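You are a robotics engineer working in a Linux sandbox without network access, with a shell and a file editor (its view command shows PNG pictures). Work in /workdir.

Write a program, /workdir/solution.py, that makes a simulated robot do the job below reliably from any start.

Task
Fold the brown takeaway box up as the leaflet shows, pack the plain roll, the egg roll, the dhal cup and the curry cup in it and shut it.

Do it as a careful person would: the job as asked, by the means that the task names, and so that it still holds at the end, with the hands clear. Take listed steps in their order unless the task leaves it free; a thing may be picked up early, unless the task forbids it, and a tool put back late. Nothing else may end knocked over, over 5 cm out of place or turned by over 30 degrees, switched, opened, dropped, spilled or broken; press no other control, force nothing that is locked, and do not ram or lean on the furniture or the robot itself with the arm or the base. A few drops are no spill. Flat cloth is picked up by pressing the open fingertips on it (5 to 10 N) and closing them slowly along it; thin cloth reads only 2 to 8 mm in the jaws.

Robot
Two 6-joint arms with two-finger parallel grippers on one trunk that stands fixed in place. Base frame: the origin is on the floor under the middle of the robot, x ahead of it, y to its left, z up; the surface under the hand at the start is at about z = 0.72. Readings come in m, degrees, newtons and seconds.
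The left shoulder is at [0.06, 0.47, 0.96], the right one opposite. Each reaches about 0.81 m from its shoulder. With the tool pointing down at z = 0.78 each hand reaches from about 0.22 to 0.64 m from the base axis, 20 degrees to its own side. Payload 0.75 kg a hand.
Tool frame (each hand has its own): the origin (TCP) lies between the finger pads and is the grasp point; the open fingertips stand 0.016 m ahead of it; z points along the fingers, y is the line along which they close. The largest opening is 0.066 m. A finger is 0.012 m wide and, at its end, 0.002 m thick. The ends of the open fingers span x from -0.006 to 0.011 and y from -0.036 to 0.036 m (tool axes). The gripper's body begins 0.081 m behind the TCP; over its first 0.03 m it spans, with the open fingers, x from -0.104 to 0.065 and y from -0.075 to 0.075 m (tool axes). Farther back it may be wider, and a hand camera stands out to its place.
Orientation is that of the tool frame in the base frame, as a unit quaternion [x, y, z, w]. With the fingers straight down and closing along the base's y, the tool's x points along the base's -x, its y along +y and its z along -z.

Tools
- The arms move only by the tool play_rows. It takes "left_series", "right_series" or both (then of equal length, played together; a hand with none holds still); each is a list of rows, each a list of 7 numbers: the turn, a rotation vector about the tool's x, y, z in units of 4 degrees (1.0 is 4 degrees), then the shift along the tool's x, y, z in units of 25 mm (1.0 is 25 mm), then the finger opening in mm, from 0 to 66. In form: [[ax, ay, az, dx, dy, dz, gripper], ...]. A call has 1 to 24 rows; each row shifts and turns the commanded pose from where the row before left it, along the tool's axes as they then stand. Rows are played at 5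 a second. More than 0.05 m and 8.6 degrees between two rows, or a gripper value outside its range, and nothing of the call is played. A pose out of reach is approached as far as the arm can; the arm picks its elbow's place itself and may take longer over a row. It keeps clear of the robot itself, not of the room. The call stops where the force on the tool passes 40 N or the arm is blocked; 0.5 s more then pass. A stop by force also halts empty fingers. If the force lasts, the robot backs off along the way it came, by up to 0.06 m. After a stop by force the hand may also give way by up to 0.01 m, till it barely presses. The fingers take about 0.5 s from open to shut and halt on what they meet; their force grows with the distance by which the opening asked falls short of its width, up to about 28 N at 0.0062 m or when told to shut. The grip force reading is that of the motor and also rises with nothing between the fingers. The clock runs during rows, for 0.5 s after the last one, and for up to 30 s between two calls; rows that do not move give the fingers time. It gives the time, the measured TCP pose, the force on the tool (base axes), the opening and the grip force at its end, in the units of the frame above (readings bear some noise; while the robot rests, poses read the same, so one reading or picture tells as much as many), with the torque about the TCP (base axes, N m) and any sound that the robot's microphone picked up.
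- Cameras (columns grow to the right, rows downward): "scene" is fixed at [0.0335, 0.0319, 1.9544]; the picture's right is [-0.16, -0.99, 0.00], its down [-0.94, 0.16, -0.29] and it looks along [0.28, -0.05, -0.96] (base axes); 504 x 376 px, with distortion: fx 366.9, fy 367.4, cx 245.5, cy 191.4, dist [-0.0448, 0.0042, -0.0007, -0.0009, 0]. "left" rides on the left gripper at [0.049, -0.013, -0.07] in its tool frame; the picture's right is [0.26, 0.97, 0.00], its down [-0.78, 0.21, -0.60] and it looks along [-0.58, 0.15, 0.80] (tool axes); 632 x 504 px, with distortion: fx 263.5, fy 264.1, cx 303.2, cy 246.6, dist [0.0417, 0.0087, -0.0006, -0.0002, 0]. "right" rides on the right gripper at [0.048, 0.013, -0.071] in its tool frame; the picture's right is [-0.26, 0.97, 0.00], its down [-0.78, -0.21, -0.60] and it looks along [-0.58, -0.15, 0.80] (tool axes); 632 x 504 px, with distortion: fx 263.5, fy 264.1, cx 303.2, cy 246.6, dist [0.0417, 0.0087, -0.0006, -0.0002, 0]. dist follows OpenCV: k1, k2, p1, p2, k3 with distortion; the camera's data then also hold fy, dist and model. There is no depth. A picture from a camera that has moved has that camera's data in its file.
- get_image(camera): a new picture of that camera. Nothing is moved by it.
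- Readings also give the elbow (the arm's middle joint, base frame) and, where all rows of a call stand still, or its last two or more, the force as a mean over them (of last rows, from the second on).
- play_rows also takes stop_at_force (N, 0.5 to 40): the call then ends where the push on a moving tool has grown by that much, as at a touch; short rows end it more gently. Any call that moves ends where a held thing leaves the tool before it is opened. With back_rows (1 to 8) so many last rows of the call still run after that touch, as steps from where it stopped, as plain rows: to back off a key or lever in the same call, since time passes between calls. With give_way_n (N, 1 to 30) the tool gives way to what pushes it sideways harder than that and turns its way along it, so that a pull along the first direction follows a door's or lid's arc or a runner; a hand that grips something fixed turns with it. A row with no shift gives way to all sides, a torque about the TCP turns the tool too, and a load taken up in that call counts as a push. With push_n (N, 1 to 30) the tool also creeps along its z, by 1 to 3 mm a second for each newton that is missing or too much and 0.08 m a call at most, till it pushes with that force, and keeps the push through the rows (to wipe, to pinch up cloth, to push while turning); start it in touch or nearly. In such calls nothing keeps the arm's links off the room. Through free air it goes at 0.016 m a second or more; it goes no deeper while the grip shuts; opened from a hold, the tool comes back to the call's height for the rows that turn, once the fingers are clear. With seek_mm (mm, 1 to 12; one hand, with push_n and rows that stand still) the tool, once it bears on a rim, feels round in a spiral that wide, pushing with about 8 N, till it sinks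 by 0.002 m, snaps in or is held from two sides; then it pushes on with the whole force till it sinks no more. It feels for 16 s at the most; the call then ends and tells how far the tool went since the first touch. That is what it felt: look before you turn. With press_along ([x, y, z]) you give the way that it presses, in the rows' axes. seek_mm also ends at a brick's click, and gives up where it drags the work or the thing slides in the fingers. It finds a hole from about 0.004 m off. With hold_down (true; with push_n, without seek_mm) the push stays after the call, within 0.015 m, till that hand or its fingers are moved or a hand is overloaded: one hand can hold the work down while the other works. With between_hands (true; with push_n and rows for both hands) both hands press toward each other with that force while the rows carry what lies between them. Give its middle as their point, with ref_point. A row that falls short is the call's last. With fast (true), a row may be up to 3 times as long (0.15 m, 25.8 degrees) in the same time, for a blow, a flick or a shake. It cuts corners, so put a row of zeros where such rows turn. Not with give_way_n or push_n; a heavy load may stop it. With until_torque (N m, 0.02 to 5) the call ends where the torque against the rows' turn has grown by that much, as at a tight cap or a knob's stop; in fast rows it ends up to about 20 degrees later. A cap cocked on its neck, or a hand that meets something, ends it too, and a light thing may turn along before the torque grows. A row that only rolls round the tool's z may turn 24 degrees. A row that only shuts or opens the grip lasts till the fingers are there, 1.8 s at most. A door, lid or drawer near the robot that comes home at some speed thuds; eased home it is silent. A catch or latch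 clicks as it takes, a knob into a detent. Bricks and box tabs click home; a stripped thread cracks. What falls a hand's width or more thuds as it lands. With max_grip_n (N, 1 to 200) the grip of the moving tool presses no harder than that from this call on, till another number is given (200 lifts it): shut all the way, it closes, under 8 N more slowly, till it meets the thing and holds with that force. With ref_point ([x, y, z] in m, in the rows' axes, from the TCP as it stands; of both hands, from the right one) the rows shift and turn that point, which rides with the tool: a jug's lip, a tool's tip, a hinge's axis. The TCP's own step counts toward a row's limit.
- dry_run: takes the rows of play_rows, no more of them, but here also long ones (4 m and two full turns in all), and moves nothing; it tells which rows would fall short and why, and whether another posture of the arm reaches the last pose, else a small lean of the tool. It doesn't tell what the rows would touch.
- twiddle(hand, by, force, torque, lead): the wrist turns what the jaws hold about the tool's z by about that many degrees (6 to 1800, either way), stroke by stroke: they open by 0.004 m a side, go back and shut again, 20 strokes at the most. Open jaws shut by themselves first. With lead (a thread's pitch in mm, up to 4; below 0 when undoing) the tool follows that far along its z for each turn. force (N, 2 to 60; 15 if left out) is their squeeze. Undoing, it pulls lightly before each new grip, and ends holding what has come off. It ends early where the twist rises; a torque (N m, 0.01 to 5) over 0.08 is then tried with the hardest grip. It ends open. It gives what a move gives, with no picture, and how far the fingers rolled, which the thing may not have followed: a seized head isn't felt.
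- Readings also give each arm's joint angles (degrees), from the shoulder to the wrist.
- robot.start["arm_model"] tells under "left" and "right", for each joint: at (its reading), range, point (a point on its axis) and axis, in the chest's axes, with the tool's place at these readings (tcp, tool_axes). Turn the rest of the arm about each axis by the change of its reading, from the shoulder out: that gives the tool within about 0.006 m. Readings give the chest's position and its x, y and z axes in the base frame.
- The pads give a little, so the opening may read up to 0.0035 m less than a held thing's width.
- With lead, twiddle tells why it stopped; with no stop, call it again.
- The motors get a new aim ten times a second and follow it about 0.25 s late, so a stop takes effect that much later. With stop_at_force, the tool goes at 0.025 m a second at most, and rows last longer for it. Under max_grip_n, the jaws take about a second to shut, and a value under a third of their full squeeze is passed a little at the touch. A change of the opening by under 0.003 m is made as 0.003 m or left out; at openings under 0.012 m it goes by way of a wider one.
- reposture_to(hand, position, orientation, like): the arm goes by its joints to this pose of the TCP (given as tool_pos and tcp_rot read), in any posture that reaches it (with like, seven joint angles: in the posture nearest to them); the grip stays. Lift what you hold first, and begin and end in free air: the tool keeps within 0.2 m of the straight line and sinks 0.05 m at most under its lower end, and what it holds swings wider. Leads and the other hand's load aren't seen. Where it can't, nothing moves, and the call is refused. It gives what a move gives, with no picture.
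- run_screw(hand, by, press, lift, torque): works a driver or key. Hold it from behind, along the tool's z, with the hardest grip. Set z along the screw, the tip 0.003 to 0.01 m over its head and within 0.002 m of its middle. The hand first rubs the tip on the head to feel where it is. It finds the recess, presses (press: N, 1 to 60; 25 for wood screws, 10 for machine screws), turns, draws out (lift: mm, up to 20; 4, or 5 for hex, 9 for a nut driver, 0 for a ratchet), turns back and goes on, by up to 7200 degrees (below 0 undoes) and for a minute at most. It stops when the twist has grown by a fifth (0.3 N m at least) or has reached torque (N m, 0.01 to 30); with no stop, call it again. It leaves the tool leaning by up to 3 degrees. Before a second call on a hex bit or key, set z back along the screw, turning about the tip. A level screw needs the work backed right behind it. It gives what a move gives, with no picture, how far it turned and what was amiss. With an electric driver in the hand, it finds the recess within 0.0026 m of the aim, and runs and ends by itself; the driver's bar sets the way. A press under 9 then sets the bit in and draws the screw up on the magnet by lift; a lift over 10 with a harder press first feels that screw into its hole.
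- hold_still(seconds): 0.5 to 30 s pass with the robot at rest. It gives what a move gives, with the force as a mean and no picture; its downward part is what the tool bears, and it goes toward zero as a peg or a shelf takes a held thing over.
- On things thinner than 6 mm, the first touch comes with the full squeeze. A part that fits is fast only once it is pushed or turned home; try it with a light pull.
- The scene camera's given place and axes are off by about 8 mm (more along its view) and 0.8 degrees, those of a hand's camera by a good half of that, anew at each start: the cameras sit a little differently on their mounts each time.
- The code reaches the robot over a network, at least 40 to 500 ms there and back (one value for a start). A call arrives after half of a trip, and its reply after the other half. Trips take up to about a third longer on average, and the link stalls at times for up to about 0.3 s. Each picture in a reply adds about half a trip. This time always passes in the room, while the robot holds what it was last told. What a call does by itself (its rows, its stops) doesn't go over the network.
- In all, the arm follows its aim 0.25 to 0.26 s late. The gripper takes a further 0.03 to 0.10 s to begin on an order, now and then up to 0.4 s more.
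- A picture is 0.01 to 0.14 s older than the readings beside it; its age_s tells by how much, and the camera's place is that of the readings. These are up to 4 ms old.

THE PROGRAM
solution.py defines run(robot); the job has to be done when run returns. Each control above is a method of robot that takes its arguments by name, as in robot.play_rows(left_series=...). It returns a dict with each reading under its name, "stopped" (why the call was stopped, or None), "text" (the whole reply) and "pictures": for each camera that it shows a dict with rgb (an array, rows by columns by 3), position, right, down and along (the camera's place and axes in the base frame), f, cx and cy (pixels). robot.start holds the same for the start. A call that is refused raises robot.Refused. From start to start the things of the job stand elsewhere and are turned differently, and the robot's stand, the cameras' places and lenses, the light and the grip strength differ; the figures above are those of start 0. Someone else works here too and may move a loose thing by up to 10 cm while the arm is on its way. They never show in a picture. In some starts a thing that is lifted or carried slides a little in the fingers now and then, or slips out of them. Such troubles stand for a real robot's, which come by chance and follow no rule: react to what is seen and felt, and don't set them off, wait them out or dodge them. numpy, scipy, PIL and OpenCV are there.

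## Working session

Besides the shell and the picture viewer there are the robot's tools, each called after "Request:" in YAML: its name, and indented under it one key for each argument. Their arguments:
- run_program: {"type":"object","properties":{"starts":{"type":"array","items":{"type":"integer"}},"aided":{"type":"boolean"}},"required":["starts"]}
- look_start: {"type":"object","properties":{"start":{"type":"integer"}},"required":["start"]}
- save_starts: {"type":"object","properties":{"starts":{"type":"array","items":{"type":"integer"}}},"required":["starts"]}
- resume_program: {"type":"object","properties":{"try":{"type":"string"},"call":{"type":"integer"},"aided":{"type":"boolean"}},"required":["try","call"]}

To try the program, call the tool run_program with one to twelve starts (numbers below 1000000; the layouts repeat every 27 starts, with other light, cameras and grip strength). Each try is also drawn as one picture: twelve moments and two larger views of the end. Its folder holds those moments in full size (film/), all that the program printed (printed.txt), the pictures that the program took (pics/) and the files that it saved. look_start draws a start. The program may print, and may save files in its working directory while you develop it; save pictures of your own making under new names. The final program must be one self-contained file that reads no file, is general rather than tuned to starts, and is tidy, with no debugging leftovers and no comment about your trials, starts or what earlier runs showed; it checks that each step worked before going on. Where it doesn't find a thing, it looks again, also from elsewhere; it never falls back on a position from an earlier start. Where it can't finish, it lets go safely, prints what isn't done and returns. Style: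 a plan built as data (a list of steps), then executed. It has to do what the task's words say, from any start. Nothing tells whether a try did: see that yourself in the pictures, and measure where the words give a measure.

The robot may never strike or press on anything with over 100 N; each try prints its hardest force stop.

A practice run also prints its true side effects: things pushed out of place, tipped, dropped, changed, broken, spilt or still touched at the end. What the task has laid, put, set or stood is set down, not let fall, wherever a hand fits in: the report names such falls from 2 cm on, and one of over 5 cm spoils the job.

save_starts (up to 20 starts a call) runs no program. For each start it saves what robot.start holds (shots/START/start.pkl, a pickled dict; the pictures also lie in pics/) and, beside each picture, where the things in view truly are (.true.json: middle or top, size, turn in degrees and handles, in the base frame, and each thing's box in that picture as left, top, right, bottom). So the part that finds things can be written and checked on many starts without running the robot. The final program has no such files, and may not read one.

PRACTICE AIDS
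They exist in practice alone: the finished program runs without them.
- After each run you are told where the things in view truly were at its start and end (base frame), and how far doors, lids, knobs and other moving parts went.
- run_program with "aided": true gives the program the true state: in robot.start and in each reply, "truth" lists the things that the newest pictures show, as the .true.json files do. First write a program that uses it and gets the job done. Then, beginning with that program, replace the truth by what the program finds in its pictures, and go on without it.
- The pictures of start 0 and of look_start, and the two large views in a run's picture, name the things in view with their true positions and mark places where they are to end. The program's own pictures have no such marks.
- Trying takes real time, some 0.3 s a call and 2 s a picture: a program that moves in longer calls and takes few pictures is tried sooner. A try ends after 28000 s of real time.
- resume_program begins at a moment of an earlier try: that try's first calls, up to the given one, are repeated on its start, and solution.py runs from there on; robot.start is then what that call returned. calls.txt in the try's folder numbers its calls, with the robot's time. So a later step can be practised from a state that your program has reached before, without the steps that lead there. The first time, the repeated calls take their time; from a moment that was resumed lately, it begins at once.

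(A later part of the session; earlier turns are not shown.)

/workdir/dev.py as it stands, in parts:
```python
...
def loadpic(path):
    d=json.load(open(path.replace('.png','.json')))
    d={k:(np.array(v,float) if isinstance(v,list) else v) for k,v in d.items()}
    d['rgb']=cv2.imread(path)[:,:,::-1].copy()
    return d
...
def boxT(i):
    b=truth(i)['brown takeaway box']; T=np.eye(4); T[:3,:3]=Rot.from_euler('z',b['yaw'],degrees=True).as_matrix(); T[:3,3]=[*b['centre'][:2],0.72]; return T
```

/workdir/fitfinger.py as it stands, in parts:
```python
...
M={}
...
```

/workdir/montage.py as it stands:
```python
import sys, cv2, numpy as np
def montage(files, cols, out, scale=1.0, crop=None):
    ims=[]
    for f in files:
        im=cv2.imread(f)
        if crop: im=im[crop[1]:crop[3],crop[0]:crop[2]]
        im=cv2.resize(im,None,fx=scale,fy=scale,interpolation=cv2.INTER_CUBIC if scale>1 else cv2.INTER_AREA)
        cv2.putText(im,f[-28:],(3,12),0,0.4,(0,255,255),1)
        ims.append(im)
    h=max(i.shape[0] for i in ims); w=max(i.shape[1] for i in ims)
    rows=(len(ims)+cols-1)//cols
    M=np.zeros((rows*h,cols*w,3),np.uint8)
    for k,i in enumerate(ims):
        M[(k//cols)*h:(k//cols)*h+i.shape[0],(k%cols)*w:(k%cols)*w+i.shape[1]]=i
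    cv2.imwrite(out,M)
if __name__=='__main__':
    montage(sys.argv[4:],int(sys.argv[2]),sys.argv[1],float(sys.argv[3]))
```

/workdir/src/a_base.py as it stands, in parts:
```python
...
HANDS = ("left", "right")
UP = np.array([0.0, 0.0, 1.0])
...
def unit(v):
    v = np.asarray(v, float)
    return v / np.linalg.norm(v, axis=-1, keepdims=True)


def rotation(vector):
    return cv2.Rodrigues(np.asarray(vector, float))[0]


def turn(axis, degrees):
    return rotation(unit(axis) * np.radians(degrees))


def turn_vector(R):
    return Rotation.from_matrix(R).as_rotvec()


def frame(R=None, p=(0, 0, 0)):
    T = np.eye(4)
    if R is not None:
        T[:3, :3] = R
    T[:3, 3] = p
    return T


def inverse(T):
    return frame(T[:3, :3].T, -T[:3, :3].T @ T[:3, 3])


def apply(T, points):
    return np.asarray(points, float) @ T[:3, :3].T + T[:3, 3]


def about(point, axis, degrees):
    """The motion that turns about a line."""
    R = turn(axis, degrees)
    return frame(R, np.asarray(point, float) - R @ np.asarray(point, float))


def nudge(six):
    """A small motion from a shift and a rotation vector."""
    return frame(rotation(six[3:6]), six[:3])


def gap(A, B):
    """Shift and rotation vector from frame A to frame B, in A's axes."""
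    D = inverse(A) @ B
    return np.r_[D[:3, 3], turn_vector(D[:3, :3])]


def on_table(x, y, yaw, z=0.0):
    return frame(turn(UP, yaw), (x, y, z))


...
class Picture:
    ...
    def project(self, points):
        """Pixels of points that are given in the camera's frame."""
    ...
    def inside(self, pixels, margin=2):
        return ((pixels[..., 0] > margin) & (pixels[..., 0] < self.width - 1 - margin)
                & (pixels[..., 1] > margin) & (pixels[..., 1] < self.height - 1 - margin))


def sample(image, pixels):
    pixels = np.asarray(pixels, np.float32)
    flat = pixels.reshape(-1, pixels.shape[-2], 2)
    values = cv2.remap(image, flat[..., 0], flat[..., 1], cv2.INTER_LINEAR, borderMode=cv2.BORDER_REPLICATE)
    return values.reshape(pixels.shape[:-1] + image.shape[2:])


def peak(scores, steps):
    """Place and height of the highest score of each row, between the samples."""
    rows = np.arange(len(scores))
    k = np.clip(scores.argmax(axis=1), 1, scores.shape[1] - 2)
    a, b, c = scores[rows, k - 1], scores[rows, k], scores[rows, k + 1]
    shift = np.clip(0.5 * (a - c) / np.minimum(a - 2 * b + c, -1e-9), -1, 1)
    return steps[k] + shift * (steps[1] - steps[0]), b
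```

View /workdir/v/a.png

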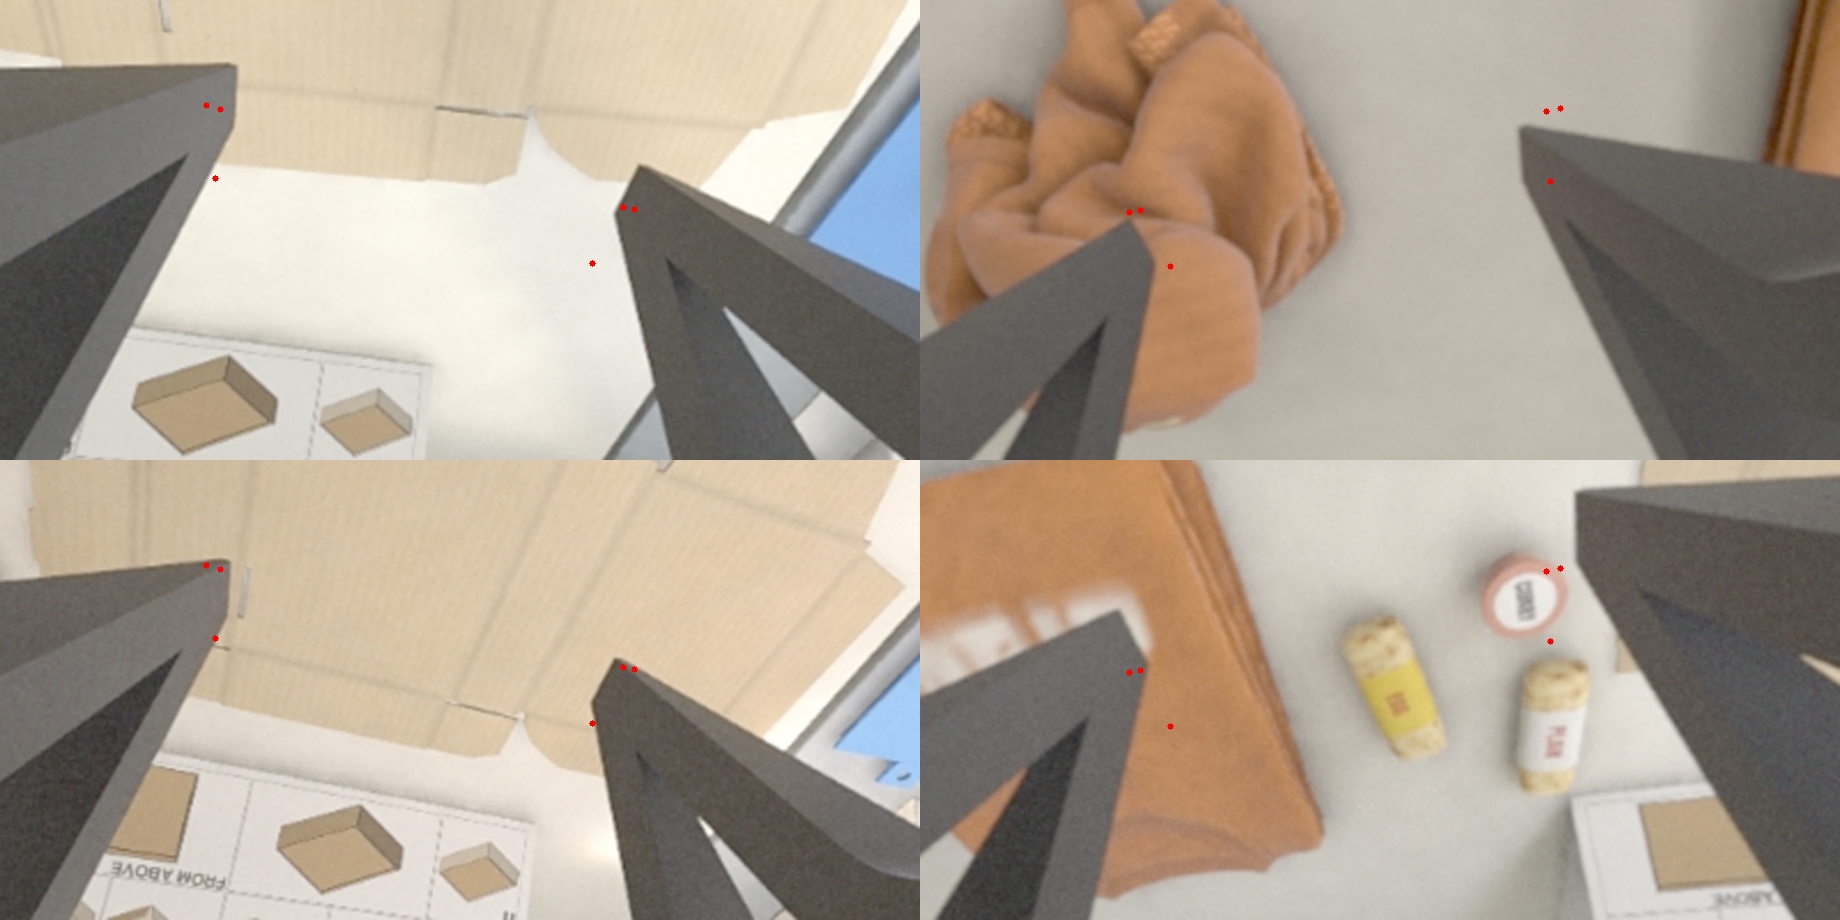

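```bash
cd /workdir; cat >> fitfinger.py <<'E'
def edges(q,w=0.066):
    xa,xb,ya,xa2,ya2,xb2,yb2=q
    E=[]
    for s in(-1,1):
        A=np.array([xa,s*(w/2+ya),0.016]);B=np.array([xb,s*(w/2+ya),0.016]);B1=B+[0,s*0.0015,0]
        A2=np.array([xa2,s*(w/2+ya2),-0.03]);B2=np.array([xb2,s*(w/2+yb2),-0.008])
        for P,Q,a,b,n in((A2,A,0.05,0.95,14),(A,B,0.2,0.8,6),(B1,B2,0.1,0.95,10)):
            for t in np.linspace(a,b,n): E.append((P+(Q-P)*t,(Q-P)*s))
    return np.array([e[0] for e in E]),unit(np.array([e[1] for e in E]))
def measure(pic,Mh,q,rng):
    P,D=edges(q); C=inverse(Mh)
    u=pic.project(apply(C,P)); t=unit(pic.project(apply(C,P+D*1e-4))-u); n=np.c_[t[:,1],-t[:,0]]
    steps=np.arange(-rng,rng+.1,0.5)
    g=sample(np.minimum(pic.grey,pic.cap),u[:,None]+n[:,None]*steps[None,:,None])
    d=np.gradient(g,axis=1)
    o,hgt=peak(d,steps)
    if rng<5:
        g=sample(pic.grey,u[:,None]+n[:,None]*steps[None,:,None]); o,hgt=peak(np.gradient(g,axis=1),steps)
    return u+n*o[:,None],n,hgt>3
q=np.array([-0.005,0.005,0,-0.006,0.002,0.018,0.008])
cams=[np.zeros(6) for _ in data]
sig=np.r_[[0.003]*3,[np.radians(0.3)]*3]
def res(pic,h,c,q,m):
    u=pic.project(apply(inverse(M[h]@nudge(c)),edges(q)[0]))
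    return ((u-m[0])*m[1]).sum(1)*m[2]
for i,h,pic in data: pic.cap=100
for it,rng in enumerate((40,25,10,4,3,3)):
    ms=[measure(pic,M[h]@nudge(cams[k]),q,rng) for k,(i,h,pic) in enumerate(data)]
    for rep in range(3):
        # Schur step
        H=np.eye(7)/0.01**2*0.01;g=np.zeros(7);st=[];rms=[]
        for k,(i,h,pic) in enumerate(data):
            r=res(pic,h,cams[k],q,ms[k]); w=1/(1+(r/(rng/5))**2)/ (0.5 if rng<5 else 2)**2/3; rms.append(np.sqrt(np.mean(np.minimum(r**2,9))))
            Jc=np.stack([(res(pic,h,cams[k]+e*1e-6,q,ms[k])-r)/1e-6 for e in np.eye(6)],1)
            Jq=np.stack([(res(pic,h,cams[k],q+e*1e-6,ms[k])-r)/1e-6 for e in np.eye(7)],1)
            A=Jc.T@(Jc*w[:,None])+np.diag(1/sig**2);b=Jc.T@(w*r)+cams[k]/sig**2;Bq=Jc.T@(Jq*w[:,None]);Ai=np.linalg.inv(A)
            H+=Jq.T@(Jq*w[:,None])-Bq.T@Ai@Bq; g+=Jq.T@(w*r)-Bq.T@Ai@b; st.append((Ai,b,Bq))
        dq=-np.linalg.solve(H,g)*(it>0); q=q+dq
        for k,(Ai,b,Bq) in enumerate(st): cams[k]=cams[k]-Ai@(b+Bq@dq)
    print(rng,q*1000,np.median(rms),np.max(rms))
cams=np.array(cams); print(cams.mean(0),cams.std(0)); print(np.sqrt(np.diag(np.linalg.inv(H)))*1000); print(np.round(rms,2))
E
python3 fitfinger.py | tail -12
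```

```text
 [-0.0001 -0.5967  0.8025 -0.0708]
 [ 0.      0.      0.      1.    ]] [-25.6827 -33.3645 100.8106]
40 [-5.  5.  0. -6.  2. 18.  8.] 2.444676435584581 2.723576284735688
25 [ -1.9556   9.134    0.3079 -15.2499   4.0999  14.5349   9.5358] 0.8823830084228724 1.4809434263334835
10 [ -1.1916   8.549    0.0679 -16.6193   4.0431  13.5884  11.365 ] 0.4528098160066687 1.0538985673113384
4 [ -1.1396   8.8271  -0.1326 -16.8202   3.9837  13.6494  11.7784] 0.1664177437888587 0.5715444328562872
3 [ -1.1708   8.8045  -0.1158 -16.813    3.9855  13.6483  11.7203] 0.17093651221913642 0.45418735004811867
3 [ -1.1668   8.8046  -0.1167 -16.7947   3.9766  13.6611  11.6803] 0.17294758417386483 0.44861854265868156
[-0.0004 -0.0002  0.0004  0.0001  0.0003 -0.0004] [0.0026 0.0027 0.0053 0.0017 0.0028 0.0047]
[0.4763 0.4528 0.1537 0.5159 0.1885 0.4703 0.4487]
[0.25 0.19 0.27 0.13 0.31 0.14 0.15 0.19 0.17 0.19 0.17 0.14 0.16 0.14 0.28 0.17 0.18 0.16 0.14 0.18 0.14 0.12 0.17 0.45 0.17 0.15 0.17 0.14 0.14 0.17 0.24 0.19 0.23
 0.17 0.17 0.2  0.43 0.23 0.38 0.16 0.43 0.16 0.16 0.15 0.18 0.15 0.17 0.39 0.4  0.21 0.26 0.21 0.16 0.16]
```

```bash
cd /workdir
cat > src/b_kin.py <<'E'


# ---------------------------------------------------------------- the arms' geometry

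SHOULDERS = {"left": np.array([0.06, 0.47, 0.96]), "right": np.array([0.06, -0.47, 0.96])}
UPPER_ARM, FOREARM, HAND_LENGTH = np.array([0.06, 0.0, 0.3]), 0.3, 0.2
JOINT_RANGES = np.radians([[-175, 175], [-104, 70], [2, 178], [-175, 175], [-105, 126], [-175, 175]])
HAND_TO_TOOL = np.array([[0.0, 0, 1], [0, 1, 0], [-1, 0, 0]])
X_AXIS, Y_AXIS = np.eye(3)[:2]


def joints_of(reading, hand):
    """The six joint angles in radians, counted alike for both arms."""
    q = np.radians(np.delete(reading[hand + "_joint angles"], 2))
    return q * ([-1, 1, 1, -1, 1, -1] if hand == "left" else 1)


def links(hand, q):
    """The tool's frame, and a point and the direction of each joint's axis."""
    steps = [(SHOULDERS[hand], UP, q[0]), (np.zeros(3), Y_AXIS, q[1]), (UPPER_ARM, Y_AXIS, q[2] - np.pi / 2),
             (FOREARM * X_AXIS, X_AXIS, q[3]), (np.zeros(3), Y_AXIS, q[4]), (np.zeros(3), X_AXIS, q[5])]
    R, p, points, axes = np.eye(3), np.zeros(3), [], []
    for offset, axis, angle in steps:
        p = p + R @ offset
        points.append(p)
        axes.append(R @ axis)
        R = R @ rotation(axis * angle)
    return frame(R @ HAND_TO_TOOL, p + R[:, 0] * HAND_LENGTH), np.array(points), np.array(axes)


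def jacobian(hand, q):
    T, points, axes = links(hand, q)
    return np.vstack([np.cross(axes, T[:3, 3] - points).T, axes.T])


def solve_joints(hand, T, near):
    """The joint angles for a tool frame that lie nearest to those given, or None beyond the reach."""
    wrist = T[:3, 3] - HAND_LENGTH * T[:3, 2] - SHOULDERS[hand]
    out, upper = np.hypot(wrist[0], wrist[1]), np.linalg.norm(UPPER_ARM)
    span = np.hypot(out, wrist[2])
    if not 0.05 < span < upper + FOREARM - 1e-4:
        return None
    at_shoulder = np.arccos((upper ** 2 + span ** 2 - FOREARM ** 2) / (2 * upper * span))
    at_elbow = np.arccos((upper ** 2 + FOREARM ** 2 - span ** 2) / (2 * upper * FOREARM))
    lean = np.arctan2(UPPER_ARM[0], UPPER_ARM[2])
    swing = np.arctan2(wrist[1], wrist[0])
    shoulder = np.pi / 2 - np.arctan2(wrist[2], out) - at_shoulder - lean
    elbow = np.pi - at_elbow + lean
    W = (rotation(UP * swing) @ rotation(Y_AXIS * (shoulder + elbow - np.pi / 2))).T @ T[:3, :3] @ HAND_TO_TOOL.T
    options = []
    for sign in (1, -1):
        q = np.array([swing, shoulder, elbow, np.arctan2(sign * W[1, 0], -sign * W[2, 0]),
                      sign * np.arccos(np.clip(W[0, 0], -1, 1)), np.arctan2(sign * W[0, 1], sign * W[0, 2])])
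        options.append(near + (q - near + np.pi) % (2 * np.pi) - np.pi)
    return min(options, key=lambda q: np.abs(q - near).sum())


def joint_room(q):
    """Degrees left to the nearest joint limit."""
    if q is None:
        return -180.0
    return float(np.degrees(np.minimum(q - JOINT_RANGES[:, 0], JOINT_RANGES[:, 1] - q).min()))


def tool_axes(along, across):
    """The tool's axes from the direction of the fingers and, roughly, that of its y."""
    z = unit(along)
    y = unit(np.asarray(across, float) - z * (z @ across))
    return np.c_[np.cross(y, z), y, z]
E
cat > src/c_blank.py <<'E'


# ---------------------------------------------------------------- the box

# The box's frame lies in the middle of its floor, halfway through the card: x toward the right side,
# y toward the lid, z up. Outlines are those of the flat blank, in mm, anticlockwise, each beginning
# with its crease.
CARD = 0.003
HALF_WIDTH, HALF_DEPTH, WALL = 0.0965, 0.0815, 0.0533


def mirrored(outline):
    return [(-x, y) for x, y in outline[1::-1] + outline[:1:-1]]


SIDE = [(96.5, 81.5), (96.5, -81.5), (100, -78.2), (148, -78.2), (149.8, -78.2), (149.8, 78.2), (148, 78.2), (100, 78.2)]
FRONT_EAR = [(148, -78.2), (99.7, -78.2), (99.7, -137), (138, -137), (148, -119)]
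BACK_EAR = [(99.7, 78.2), (148, 78.2), (148, 119), (138, 137), (99.7, 137)]
WING = [(92, 280), (92, 141), (106, 146), (116, 153.5), (124, 163), (131, 175), (137, 189), (137, 263)]
PANELS = {
    "floor": (None, [(-96.5, -81.5), (96.5, -81.5), (96.5, 81.5), (-96.5, 81.5)]),
    "right side": ("floor", SIDE),
    "left side": ("floor", mirrored(SIDE)),
    "right front ear": ("right side", FRONT_EAR),
    "left front ear": ("left side", mirrored(FRONT_EAR)),
    "right back ear": ("right side", BACK_EAR),
    "left back ear": ("left side", mirrored(BACK_EAR)),
    "front wall": ("floor", [(98, -81.5), (-98, -81.5), (-98, -134.8), (98, -134.8)]),
    "wall top": ("front wall", [(94, -134.8), (-94, -134.8), (-94, -141.5), (94, -141.5)]),
    "inner wall": ("wall top", [(94, -141.5), (-94, -141.5), (-92, -191.5), (-70, -191.5), (-69, -194), (-37, -194),
                                (-36, -191.5), (36, -191.5), (37, -194), (69, -194), (70, -191.5), (92, -191.5)]),
    "back wall": ("floor", [(-98, 81.5), (98, 81.5), (98, 134.8), (-98, 134.8)]),
    "lid": ("back wall", [(-92, 134.8), (92, 134.8), (92, 287.6), (-92, 287.6)]),
    "right lid wing": ("lid", WING),
    "left lid wing": ("lid", mirrored(WING)),
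    "lid flap": ("lid", [(-87, 287.6), (87, 287.6), (75, 332), (-75, 332)]),
}
OUTLINES = {name: np.c_[np.array(outline) / 1000, np.zeros(len(outline))] for name, (_, outline) in PANELS.items()}
CREASES = list(PANELS)[1:]
SLOTS = [np.array([(x0, -74.2, 0), (x1, -74.2, 0), (x1, -79, 0), (x0, -79, 0)]) / 1000
         for x0, x1 in ((34.7, 71.3), (-71.3, -34.7))]


def crease(name):
    """A point of a panel's crease and the axis about which it folds up, on the flat blank."""
    a, b = OUTLINES[name][:2]
    return (a + b) / 2, unit(b - a)


def panel_frames(angles):
    """For each panel, the motion from the flat blank to where it is at these fold angles."""
    frames = {"floor": np.eye(4)}
    for name in CREASES:
        frames[name] = frames[PANELS[name][0]] @ about(*crease(name), angles.get(name, 0.0))
    return frames
E
cat > mk.py <<'E'
import glob,sys
def source(extra=()):
    return ''.join(open(f).read() for f in sorted(glob.glob('/workdir/src/[a-y]_*.py'))+list(extra))
if __name__=='__main__':
    open('/workdir/solution.py','w').write(source(sys.argv[1:]))
E
cat >> dev.py <<'E'
import mk; exec(mk.source())
def pic_of(path): return Picture(loadpic(path))
def start(i): return pickle.load(open(f'/workdir/shots/{i}/start.pkl','rb'))
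E
python3 -c "
from dev import *
for i in (0,5,9):
    s=start(i)
    for h in HANDS:
        q=joints_of(s,h); T=links(h,q)[0]; Tm=frame(Rot.from_quat(s[h+'_tcp_rot']).as_matrix(),s[h+'_tool_pos'])
        print(gap(Tm,T)*[1e3,1e3,1e3,57,57,57], np.degrees(solve_joints(h,T,q)-q))
F=panel_frames({n:90 for n in CREASES})
for n in PANELS:
    P=apply(F[n],OUTLINES[n])*1000; print(n,P.min(0).round(1),P.max(0).round(1))
"
```

```text
[-0.5739 -0.6172 -0.0251  0.1411 -0.0825  0.0859] [ 0.  0. -0.  0.  0. -0.]
[-0.1215 -0.127   0.164   0.0368  0.0209 -0.056 ] [ 0. -0.  0.  0.  0.  0.]
[-0.6252  0.0302  0.3582 -0.0232  0.0101 -0.0034] [-0. -0. -0. -0. -0.  0.]
[-0.2248  0.5832  0.1022 -0.1317  0.0174  0.0686] [-0. -0.  0. -0. -0.  0.]
[-0.6828 -0.2916 -0.2741  0.1305 -0.0097 -0.0281] [ 0. -0. -0.  0.  0.  0.]
[-0.269   0.3436 -0.0605  0.0054 -0.0176 -0.0703] [ 0. -0.  0.  0.  0. -0.]
floor [-96.5 -81.5   0. ] [96.5 81.5  0. ]
right side [ 96.5 -81.5   0. ] [96.5 81.5 53.3]
left side [-96.5 -81.5   0. ] [-96.5  81.5  53.3]
right front ear [ 37.7 -78.2   3.2] [ 96.5 -78.2  51.5]
left front ear [-96.5 -78.2   3.2] [-37.7 -78.2  51.5]
right back ear [37.7 78.2  3.2] [96.5 78.2 51.5]
left back ear [-96.5  78.2   3.2] [-37.7  78.2  51.5]
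front wall [-98.  -81.5   0. ] [ 98.  -81.5  53.3]
wall top [-94.  -81.5  53.3] [ 94.  -74.8  53.3]
inner wall [-94.  -74.8   0.8] [ 94.  -74.8  53.3]
back wall [-98.   81.5   0. ] [98.  81.5 53.3]
lid [-92.  -71.3  53.3] [92.  81.5 53.3]
right lid wing [ 92.  -63.7   8.3] [92.  75.3 53.3]
left lid wing [-92.  -63.7   8.3] [-92.   75.3  53.3]
lid flap [-87.  -71.3   8.9] [ 87.  -71.3  53.3]
```

```bash
cd /workdir; cat > src/d_track.py <<'E'


# ---------------------------------------------------------------- the fingers in a hand's own picture

TIP = np.array([0.0038, 0.0, 0.016])  # middle of the fingertips' ends in the tool's frame
MOUNT_DOUBT = np.r_[0.003, 0.003, 0.0055, np.radians([0.3, 0.3, 0.3])]


def finger_edges(opening):
    """Points on the fingers' outline as their own camera sees it, and the outline's direction there."""
    points, ways = [], []
    for side in (-1, 1):
        corners = np.array([(-0.0168, 0.004, -0.03), (-0.0012, -0.0001, 0.016), (0.0088, -0.0001, 0.016),
                            (0.0088, 0.0014, 0.016), (0.0137, 0.0117, -0.008)])
        corners[:, 1] = side * (corners[:, 1] + opening / 2)
        for a, b, shares in ((0, 1, np.linspace(0.05, 0.95, 14)), (1, 2, np.linspace(0.2, 0.8, 6)),
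                             (3, 4, np.linspace(0.1, 0.95, 10))):
            points += [corners[a] + (corners[b] - corners[a]) * share for share in shares]
            ways += [unit(corners[b] - corners[a]) * side] * len(shares)
    return np.array(points), np.array(ways)


def find_mount(picture, mount, opening):
    """The camera's true frame on the tool, from the open fingers, and the misfit in pixels."""
    points, ways = finger_edges(opening)
    six = np.zeros(6)

    def pixels(six, points=points):
        return picture.project(apply(inverse(mount @ nudge(six)), points))

    for reach in (40, 25, 10, 4, 3):
        at = pixels(six)
        across = unit(pixels(six, points + ways * 1e-4) - at)[:, ::-1] * (1, -1)
        steps = np.arange(-reach, reach + 0.1, 0.5)
        shade = sample(np.minimum(picture.grey, 100) if reach > 5 else picture.grey,
                       at[:, None] + across[:, None] * steps[:, None])
        offset, strength = peak(np.gradient(shade, axis=1), steps)
        found = at + across * offset[:, None]
        for _ in range(3):
            miss = ((pixels(six) - found) * across).sum(axis=1)
            J = np.stack([((pixels(six + step) - pixels(six)) * across).sum(axis=1) / 1e-6
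                          for step in np.eye(6) * 1e-6], axis=1)
            weight = (strength > 3) / (1 + (5 * miss / reach) ** 2) / (0.75 if reach < 5 else 12)
            six = six - np.linalg.solve(J.T @ (J * weight[:, None]) + np.diag(MOUNT_DOUBT ** -2),
                                        J.T @ (weight * miss) + six / MOUNT_DOUBT ** 2)
    return mount @ nudge(six), float(np.mean(np.minimum(np.abs(miss), 3)))


# ---------------------------------------------------------------- the box in a picture

def edge_samples(spacing=0.005):
    """Points along the blank's free edges: panel, place, direction of the edge and the way out of the card."""
    names = list(PANELS)
    rows = []
    for index, name in enumerate(names):
        loops = [OUTLINES[name]] + (SLOTS if name == "floor" else [])
        for loop in loops:
            for a, b in zip(loop, np.roll(loop, -1, axis=0)):
                length = np.linalg.norm(b - a)
                if length < 0.008:
                    continue
                way = (b - a) / length
                count = int(round(length / spacing))
                for share in (np.arange(count) + 0.5) / count:
                    rows.append([index, *(a + (b - a) * share), *way, way[1], -way[0], 0.0])
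    rows = np.array(rows)
    beyond = rows[:, 1:3] + rows[:, 7:9] * 0.004
    free = ~np.any([covers(name, beyond) for name in names], axis=0)
    return rows[free, 0].astype(int), rows[free, 1:4], rows[free, 4:7], rows[free, 7:10]


def covers(name, points):
    """Which points of the flat blank lie on this panel."""
    def within(loop):
        a, b = loop[:, None, :2], np.roll(loop, -1, axis=0)[:, None, :2]
        spans = (a[..., 1] > points[:, 1]) != (b[..., 1] > points[:, 1])
        rise = np.where(b[..., 1] == a[..., 1], 1, b[..., 1] - a[..., 1])
        cross = a[..., 0] + (points[:, 1] - a[..., 1]) * (b[..., 0] - a[..., 0]) / rise
        return (spans & (points[:, 0] < cross)).sum(axis=0) % 2 == 1
    on = within(OUTLINES[name])
    return on & ~within(SLOTS[0]) & ~within(SLOTS[1]) if name == "floor" else on


def first_hit(frames, eye, rays):
    """For rays from the eye, in the box's frame: how many of their lengths away the card is, and which panel."""
    depth, which = np.full(len(rays), np.inf), np.full(len(rays), -1)
    for index, name in enumerate(PANELS):
        back = inverse(frames[name])
        origin, ways = apply(back, eye), rays @ back[:3, :3].T
        t = -origin[2] / np.where(np.abs(ways[:, 2]) < 1e-9, 1e-9, ways[:, 2])
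        hit = (t > 0) & (t < depth) & covers(name, origin[:2] + ways[:, :2] * t[:, None])
        depth[hit], which[hit] = t[hit], index
    return depth, which


EDGE_PANEL, EDGE_POINT, EDGE_WAY, EDGE_OUT = edge_samples()
E
cat > trk0.py <<'E'


def fit_flat(pic, C, doubt=(0.012, 3.0), angles={}, show=None, skip=()):
    """C: camera frame in box frame (guess) -> refined"""
    F = panel_frames(angles); Fs = np.array([F[n] for n in PANELS])[EDGE_PANEL]
    P0 = np.einsum('nij,nj->ni', Fs[:, :3, :3], EDGE_POINT) + Fs[:, :3, 3]
    D = np.einsum('nij,nj->ni', Fs[:, :3, :3], EDGE_WAY); O = np.einsum('nij,nj->ni', Fs[:, :3, :3], EDGE_OUT); N = Fs[:, :3, 2]
    dark = cv2.dilate((cv2.blur(pic.grey, (7, 7)) < 70).astype(np.uint8), np.ones((7, 7), np.uint8)).astype(np.float32)
    sig = np.r_[[doubt[0]] * 3, [np.radians(doubt[1])] * 3]; six = np.zeros(6)
    use = ~np.isin(EDGE_PANEL, [list(PANELS).index(n) for n in skip])
    for reach in (40, 30, 20, 10, 5, 3, 3):
        Cc = C @ nudge(six); eye = Cc[:3, 3]; Ci = inverse(Cc)
        view = P0 - eye; m = unit(np.cross(D, view)); m *= np.sign((m * O).sum(1))[:, None]
        P = P0 + N * (np.sign((N * m).sum(1)) * CARD / 2)[:, None]
        Q = apply(Ci, P); u = pic.project(Q)
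        n = unit(pic.project(apply(Ci, P + D * 1e-4)) - u + 1e-12)[:, ::-1] * (1, -1)
        n *= np.sign(((pic.project(apply(Ci, P + m * 1e-4)) - u) * n).sum(1))[:, None]
        dist = np.linalg.norm(view, axis=1)
        ok = use & (Q[:, 2] > 0.03) & pic.inside(u, 4) & (first_hit(F, eye, P + m * (dist * 0.006)[:, None] - eye)[1] < 0)
        if reach > 6: ok &= EDGE_PANEL != 0
        steps = np.arange(-reach, reach + .1, 0.5); uv = u[:, None] + n[:, None] * steps[:, None]
        w = sample(cv2.GaussianBlur(pic.warmth, (0, 0), 1.5) if reach > 6 else pic.warmth, uv); dk = sample(dark, uv)
        sc = -np.gradient(w, axis=1) * (dk < 0.01) * pic.inside(uv) * np.exp(-0.5 * (steps / reach) ** 2)
        o, hgt = peak(sc, steps); ok &= (hgt > 0.004) & (dk[:, len(steps) // 2] < 0.01)
        found = u + n * o[:, None]
        def res(six): return ((pic.project(apply(inverse(C @ nudge(six)), P[ok])) - found[ok]) * n[ok]).sum(1)
        for _ in range(4):
            r = res(six); J = np.stack([(res(six + e * 1e-6) - r) / 1e-6 for e in np.eye(6)], 1)
            s = max(0.6, reach / 5); wt = 1 / (1 + (r / s) ** 2) / s ** 2 / 4
            H = J.T @ (J * wt[:, None]) + np.diag(sig ** -2.)
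            six = six - np.linalg.solve(H, J.T @ (wt * r) + six / sig ** 2)
    if show:
        im = cv2.resize(pic.rgb[:, :, ::-1].astype(np.uint8), None, fx=2, fy=2, interpolation=cv2.INTER_CUBIC)
        for a, e in zip(u[ok], r): cv2.circle(im, tuple(np.round(a * 2 + .5).astype(int)), 2, (0, 200, 0) if abs(e) < 1 else (0, 0, 255), -1)
        cv2.imwrite(show, im)
    return C @ nudge(six), dict(n=int(ok.sum()), good=int((abs(r) < 1).sum()), med=float(np.median(abs(r))) if len(r) else 9, sd=np.sqrt(np.diag(np.linalg.inv(H))), r=r, idx=np.where(ok)[0], H=H)
E
cat > bot0.py <<'E'


import pickle
np.set_printoptions(precision=4, suppress=True, linewidth=200)
DOWN = tool_axes(-UP, Y_AXIS)
def Tof(r, h): return frame(Rotation.from_quat(r[h + '_tcp_rot']).as_matrix(), r[h + '_tool_pos'])
def between(A, B, s):
    return frame(A[:3, :3] @ rotation(turn_vector(A[:3, :3].T @ B[:3, :3]) * s), A[:3, 3] + (B[:3, 3] - A[:3, 3]) * s)
class Bot:
    def __init__(s, robot):
        s.r = robot; s.last = robot.start; s.log = []
        s.cmd = {h: Tof(s.last, h) for h in HANDS}
        s.grip = {h: s.last[h + '_width'] * 1000 for h in HANDS}
    def T(s, h): return Tof(s.last, h)
    def q(s, h): return joints_of(s.last, h)
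    def note(s, kind, r, **kw):
        s.log.append(dict(kind=kind, cmd=dict(s.cmd), r={k: v for k, v in r.items() if k != 'pictures'}, **kw))
    def save(s): pickle.dump(s.log, open('log.pkl', 'wb'))
    def look(s, cam, tag=''):
        r = s.r.get_image(camera=cam); s.truth = r.get('truth')
        s.note('pic', r, cam=cam, pic=r['pictures'][cam], last={k: v for k, v in s.last.items() if k != 'pictures'}, tag=tag)
        return Picture(r['pictures'][cam])
    def line(s, A, B, step=0.03, ang=7.0):
        g = gap(A, B); n = max(1, int(np.ceil(max(np.linalg.norm(g[:3]) / step, np.degrees(np.linalg.norm(g[3:])) / ang))))
        return [between(A, B, (k + 1) / n) for k in range(n)]
    def play(s, h, poses, grips=None, quiet=False, **kw):
        grips = [s.grip[h]] * len(poses) if grips is None else (list(grips) if np.ndim(grips) else [grips] * len(poses))
        q = s.q(h)
        for T in poses:
            q = solve_joints(h, T, q)
            if joint_room(q) < 0.5: print('OUT OF REACH', h, T[:3, 3], None if q is None else np.degrees(q)); s.save(); raise RuntimeError('reach')
        for k in range(0, len(poses), 24):
            rows = []; A = s.cmd[h]
            for T, g in zip(poses[k:k + 24], grips[k:k + 24]):
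                d = gap(A, T); rows.append([float(x) for x in (*np.degrees(d[3:]) / 4, *d[:3] / 0.025, g)]); A = T
            s.last = s.r.play_rows(**{h + '_series': rows}, **kw); s.cmd[h] = A; s.grip[h] = g
            s.note('move', s.last, hand=h)
            extra = [l for l in s.last['text'].split('\n') if not l.startswith(('left_', 'right_', 'chest', 't:', 'left joints', 'right joints'))]
            if extra or s.last['stopped']: print('   >>', s.last['stopped'], extra)
            if s.last['stopped']: s.cmd[h] = s.T(h); break
        if not quiet: s.say(h)
    def say(s, h, tag=''):
        M = s.T(h); A = s.cmd[h]
        print(tag, h, 't', s.last['t'], 'cmd', A[:3, 3], 'err', ((M[:3, 3] - A[:3, 3]) * 1000).round(1), np.degrees(turn_vector(M[:3, :3] @ A[:3, :3].T)).round(1), 'F', s.last[h + '_force'], 'w', s.last[h + '_width'], s.last[h + '_gripper_force'])
    def go(s, h, T, g=None, step=0.03, ang=7.0, **kw): s.play(h, s.line(s.cmd[h], T, step, ang), g, **kw)
def true_box(truth):
    b = [t for t in truth if t['name'] == 'brown takeaway box'][0]
    return on_table(*b['centre'][:2], b['yaw'], 0.7215)
def angles_of(truth): return {t['name'][19:]: t['now'] for t in truth or [] if 'now' in t and t['name'].startswith('brown')}
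E
cat > t3.py <<'E'
def run(robot):
    b=Bot(robot); B=true_box(robot.start['truth']); rng=np.random.default_rng(1); h='left'
    print(robot.dry_run(left_series=[[0,0,0,0,0,0,66]])['text'])
    print(robot.dry_run(left_series=[[0,0,0,-20,0,0,66]])['text'])
    b.look(h)
    n=0
    while n<26:
        yaw=rng.choice([0,0,90,-90,180])+rng.uniform(-20,20)
        R=B[:3,:3]@turn(X_AXIS,rng.uniform(-35,35))@turn(Y_AXIS,rng.uniform(-35,35))@turn(UP,yaw)@DOWN
        T=frame(R,apply(B,[rng.uniform(-.14,.14),rng.uniform(-.17,.25),rng.uniform(.06,.13)]))
        q=b.q(h); ok=True
        for A in b.line(b.cmd[h],T):
            q2=solve_joints(h,A,q)
            if joint_room(q2)<4 or np.abs(q2-q).max()>0.4 or (A[:3,3]-0.2*A[:3,2])[0]<0.22 or (A[:3,3]-0.2*A[:3,2])[2]<0.92: ok=False;break
            q=q2
        if not ok: continue
        eye=apply(T,[0.049,-0.013,-0.07]); d=R@unit([-0.3,0.1,0.95]); hit=apply(inverse(B),eye+d*(0.72-eye[2])/d[2])
        if abs(hit[0])>0.12 or not -0.15<hit[1]<0.27: continue
        b.go(h,T); b.look(h); n+=1
    b.save()
E
python3 mk.py bot0.py t3.py; python3 -c "
from dev import *
exec(open('trk0.py').read())
for i,f in ((0,'003_start0/pics/017_left'),(0,'003_start0/pics/022_left'),(12,'004_start12/pics/004_left'),(0,'003_start0/pics/020_left')):
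    pic=pic_of('runs/'+f+'.png'); B=boxT(i); B[2,3]=0.7215
    C0=inverse(B)@pic.pose; C,info=fit_flat(pic,C0,show=f'v/f{f[-8:-5]}.png'); print(gap(C0,C)*[1e3,1e3,1e3,57,57,57],info['n'],info['good'],info['med'],info['sd']*[1e3,1e3,1e3,57,57,57])
"; python3 montage.py v/a.png 2 0.75 v/f017.png v/f022.png v/f004.png v/f020.png
```

```text
[-2.1776  3.9941 -3.7343 -0.4842  1.4253 -0.4182] 187 157 0.3174566262688786 [0.6544 1.0346 0.3628 0.1873 0.1127 0.0614]
[-6.0593 10.2469 -2.7413  0.759   1.5098 -0.1987] 144 131 0.2625916321048384 [1.2207 1.5761 0.6317 0.2924 0.2466 0.0806]
[-4.369   3.0838  1.1095  0.5521 -1.7016 -0.8678] 193 156 0.3522474427070418 [0.8303 1.0552 0.3242 0.1784 0.0988 0.0915]
[-6.1625  7.6924 -3.3475  0.2287  1.5707 -0.0973] 197 187 0.16973817532778215 [0.4129 0.6475 0.2542 0.1164 0.0538 0.0469]
```

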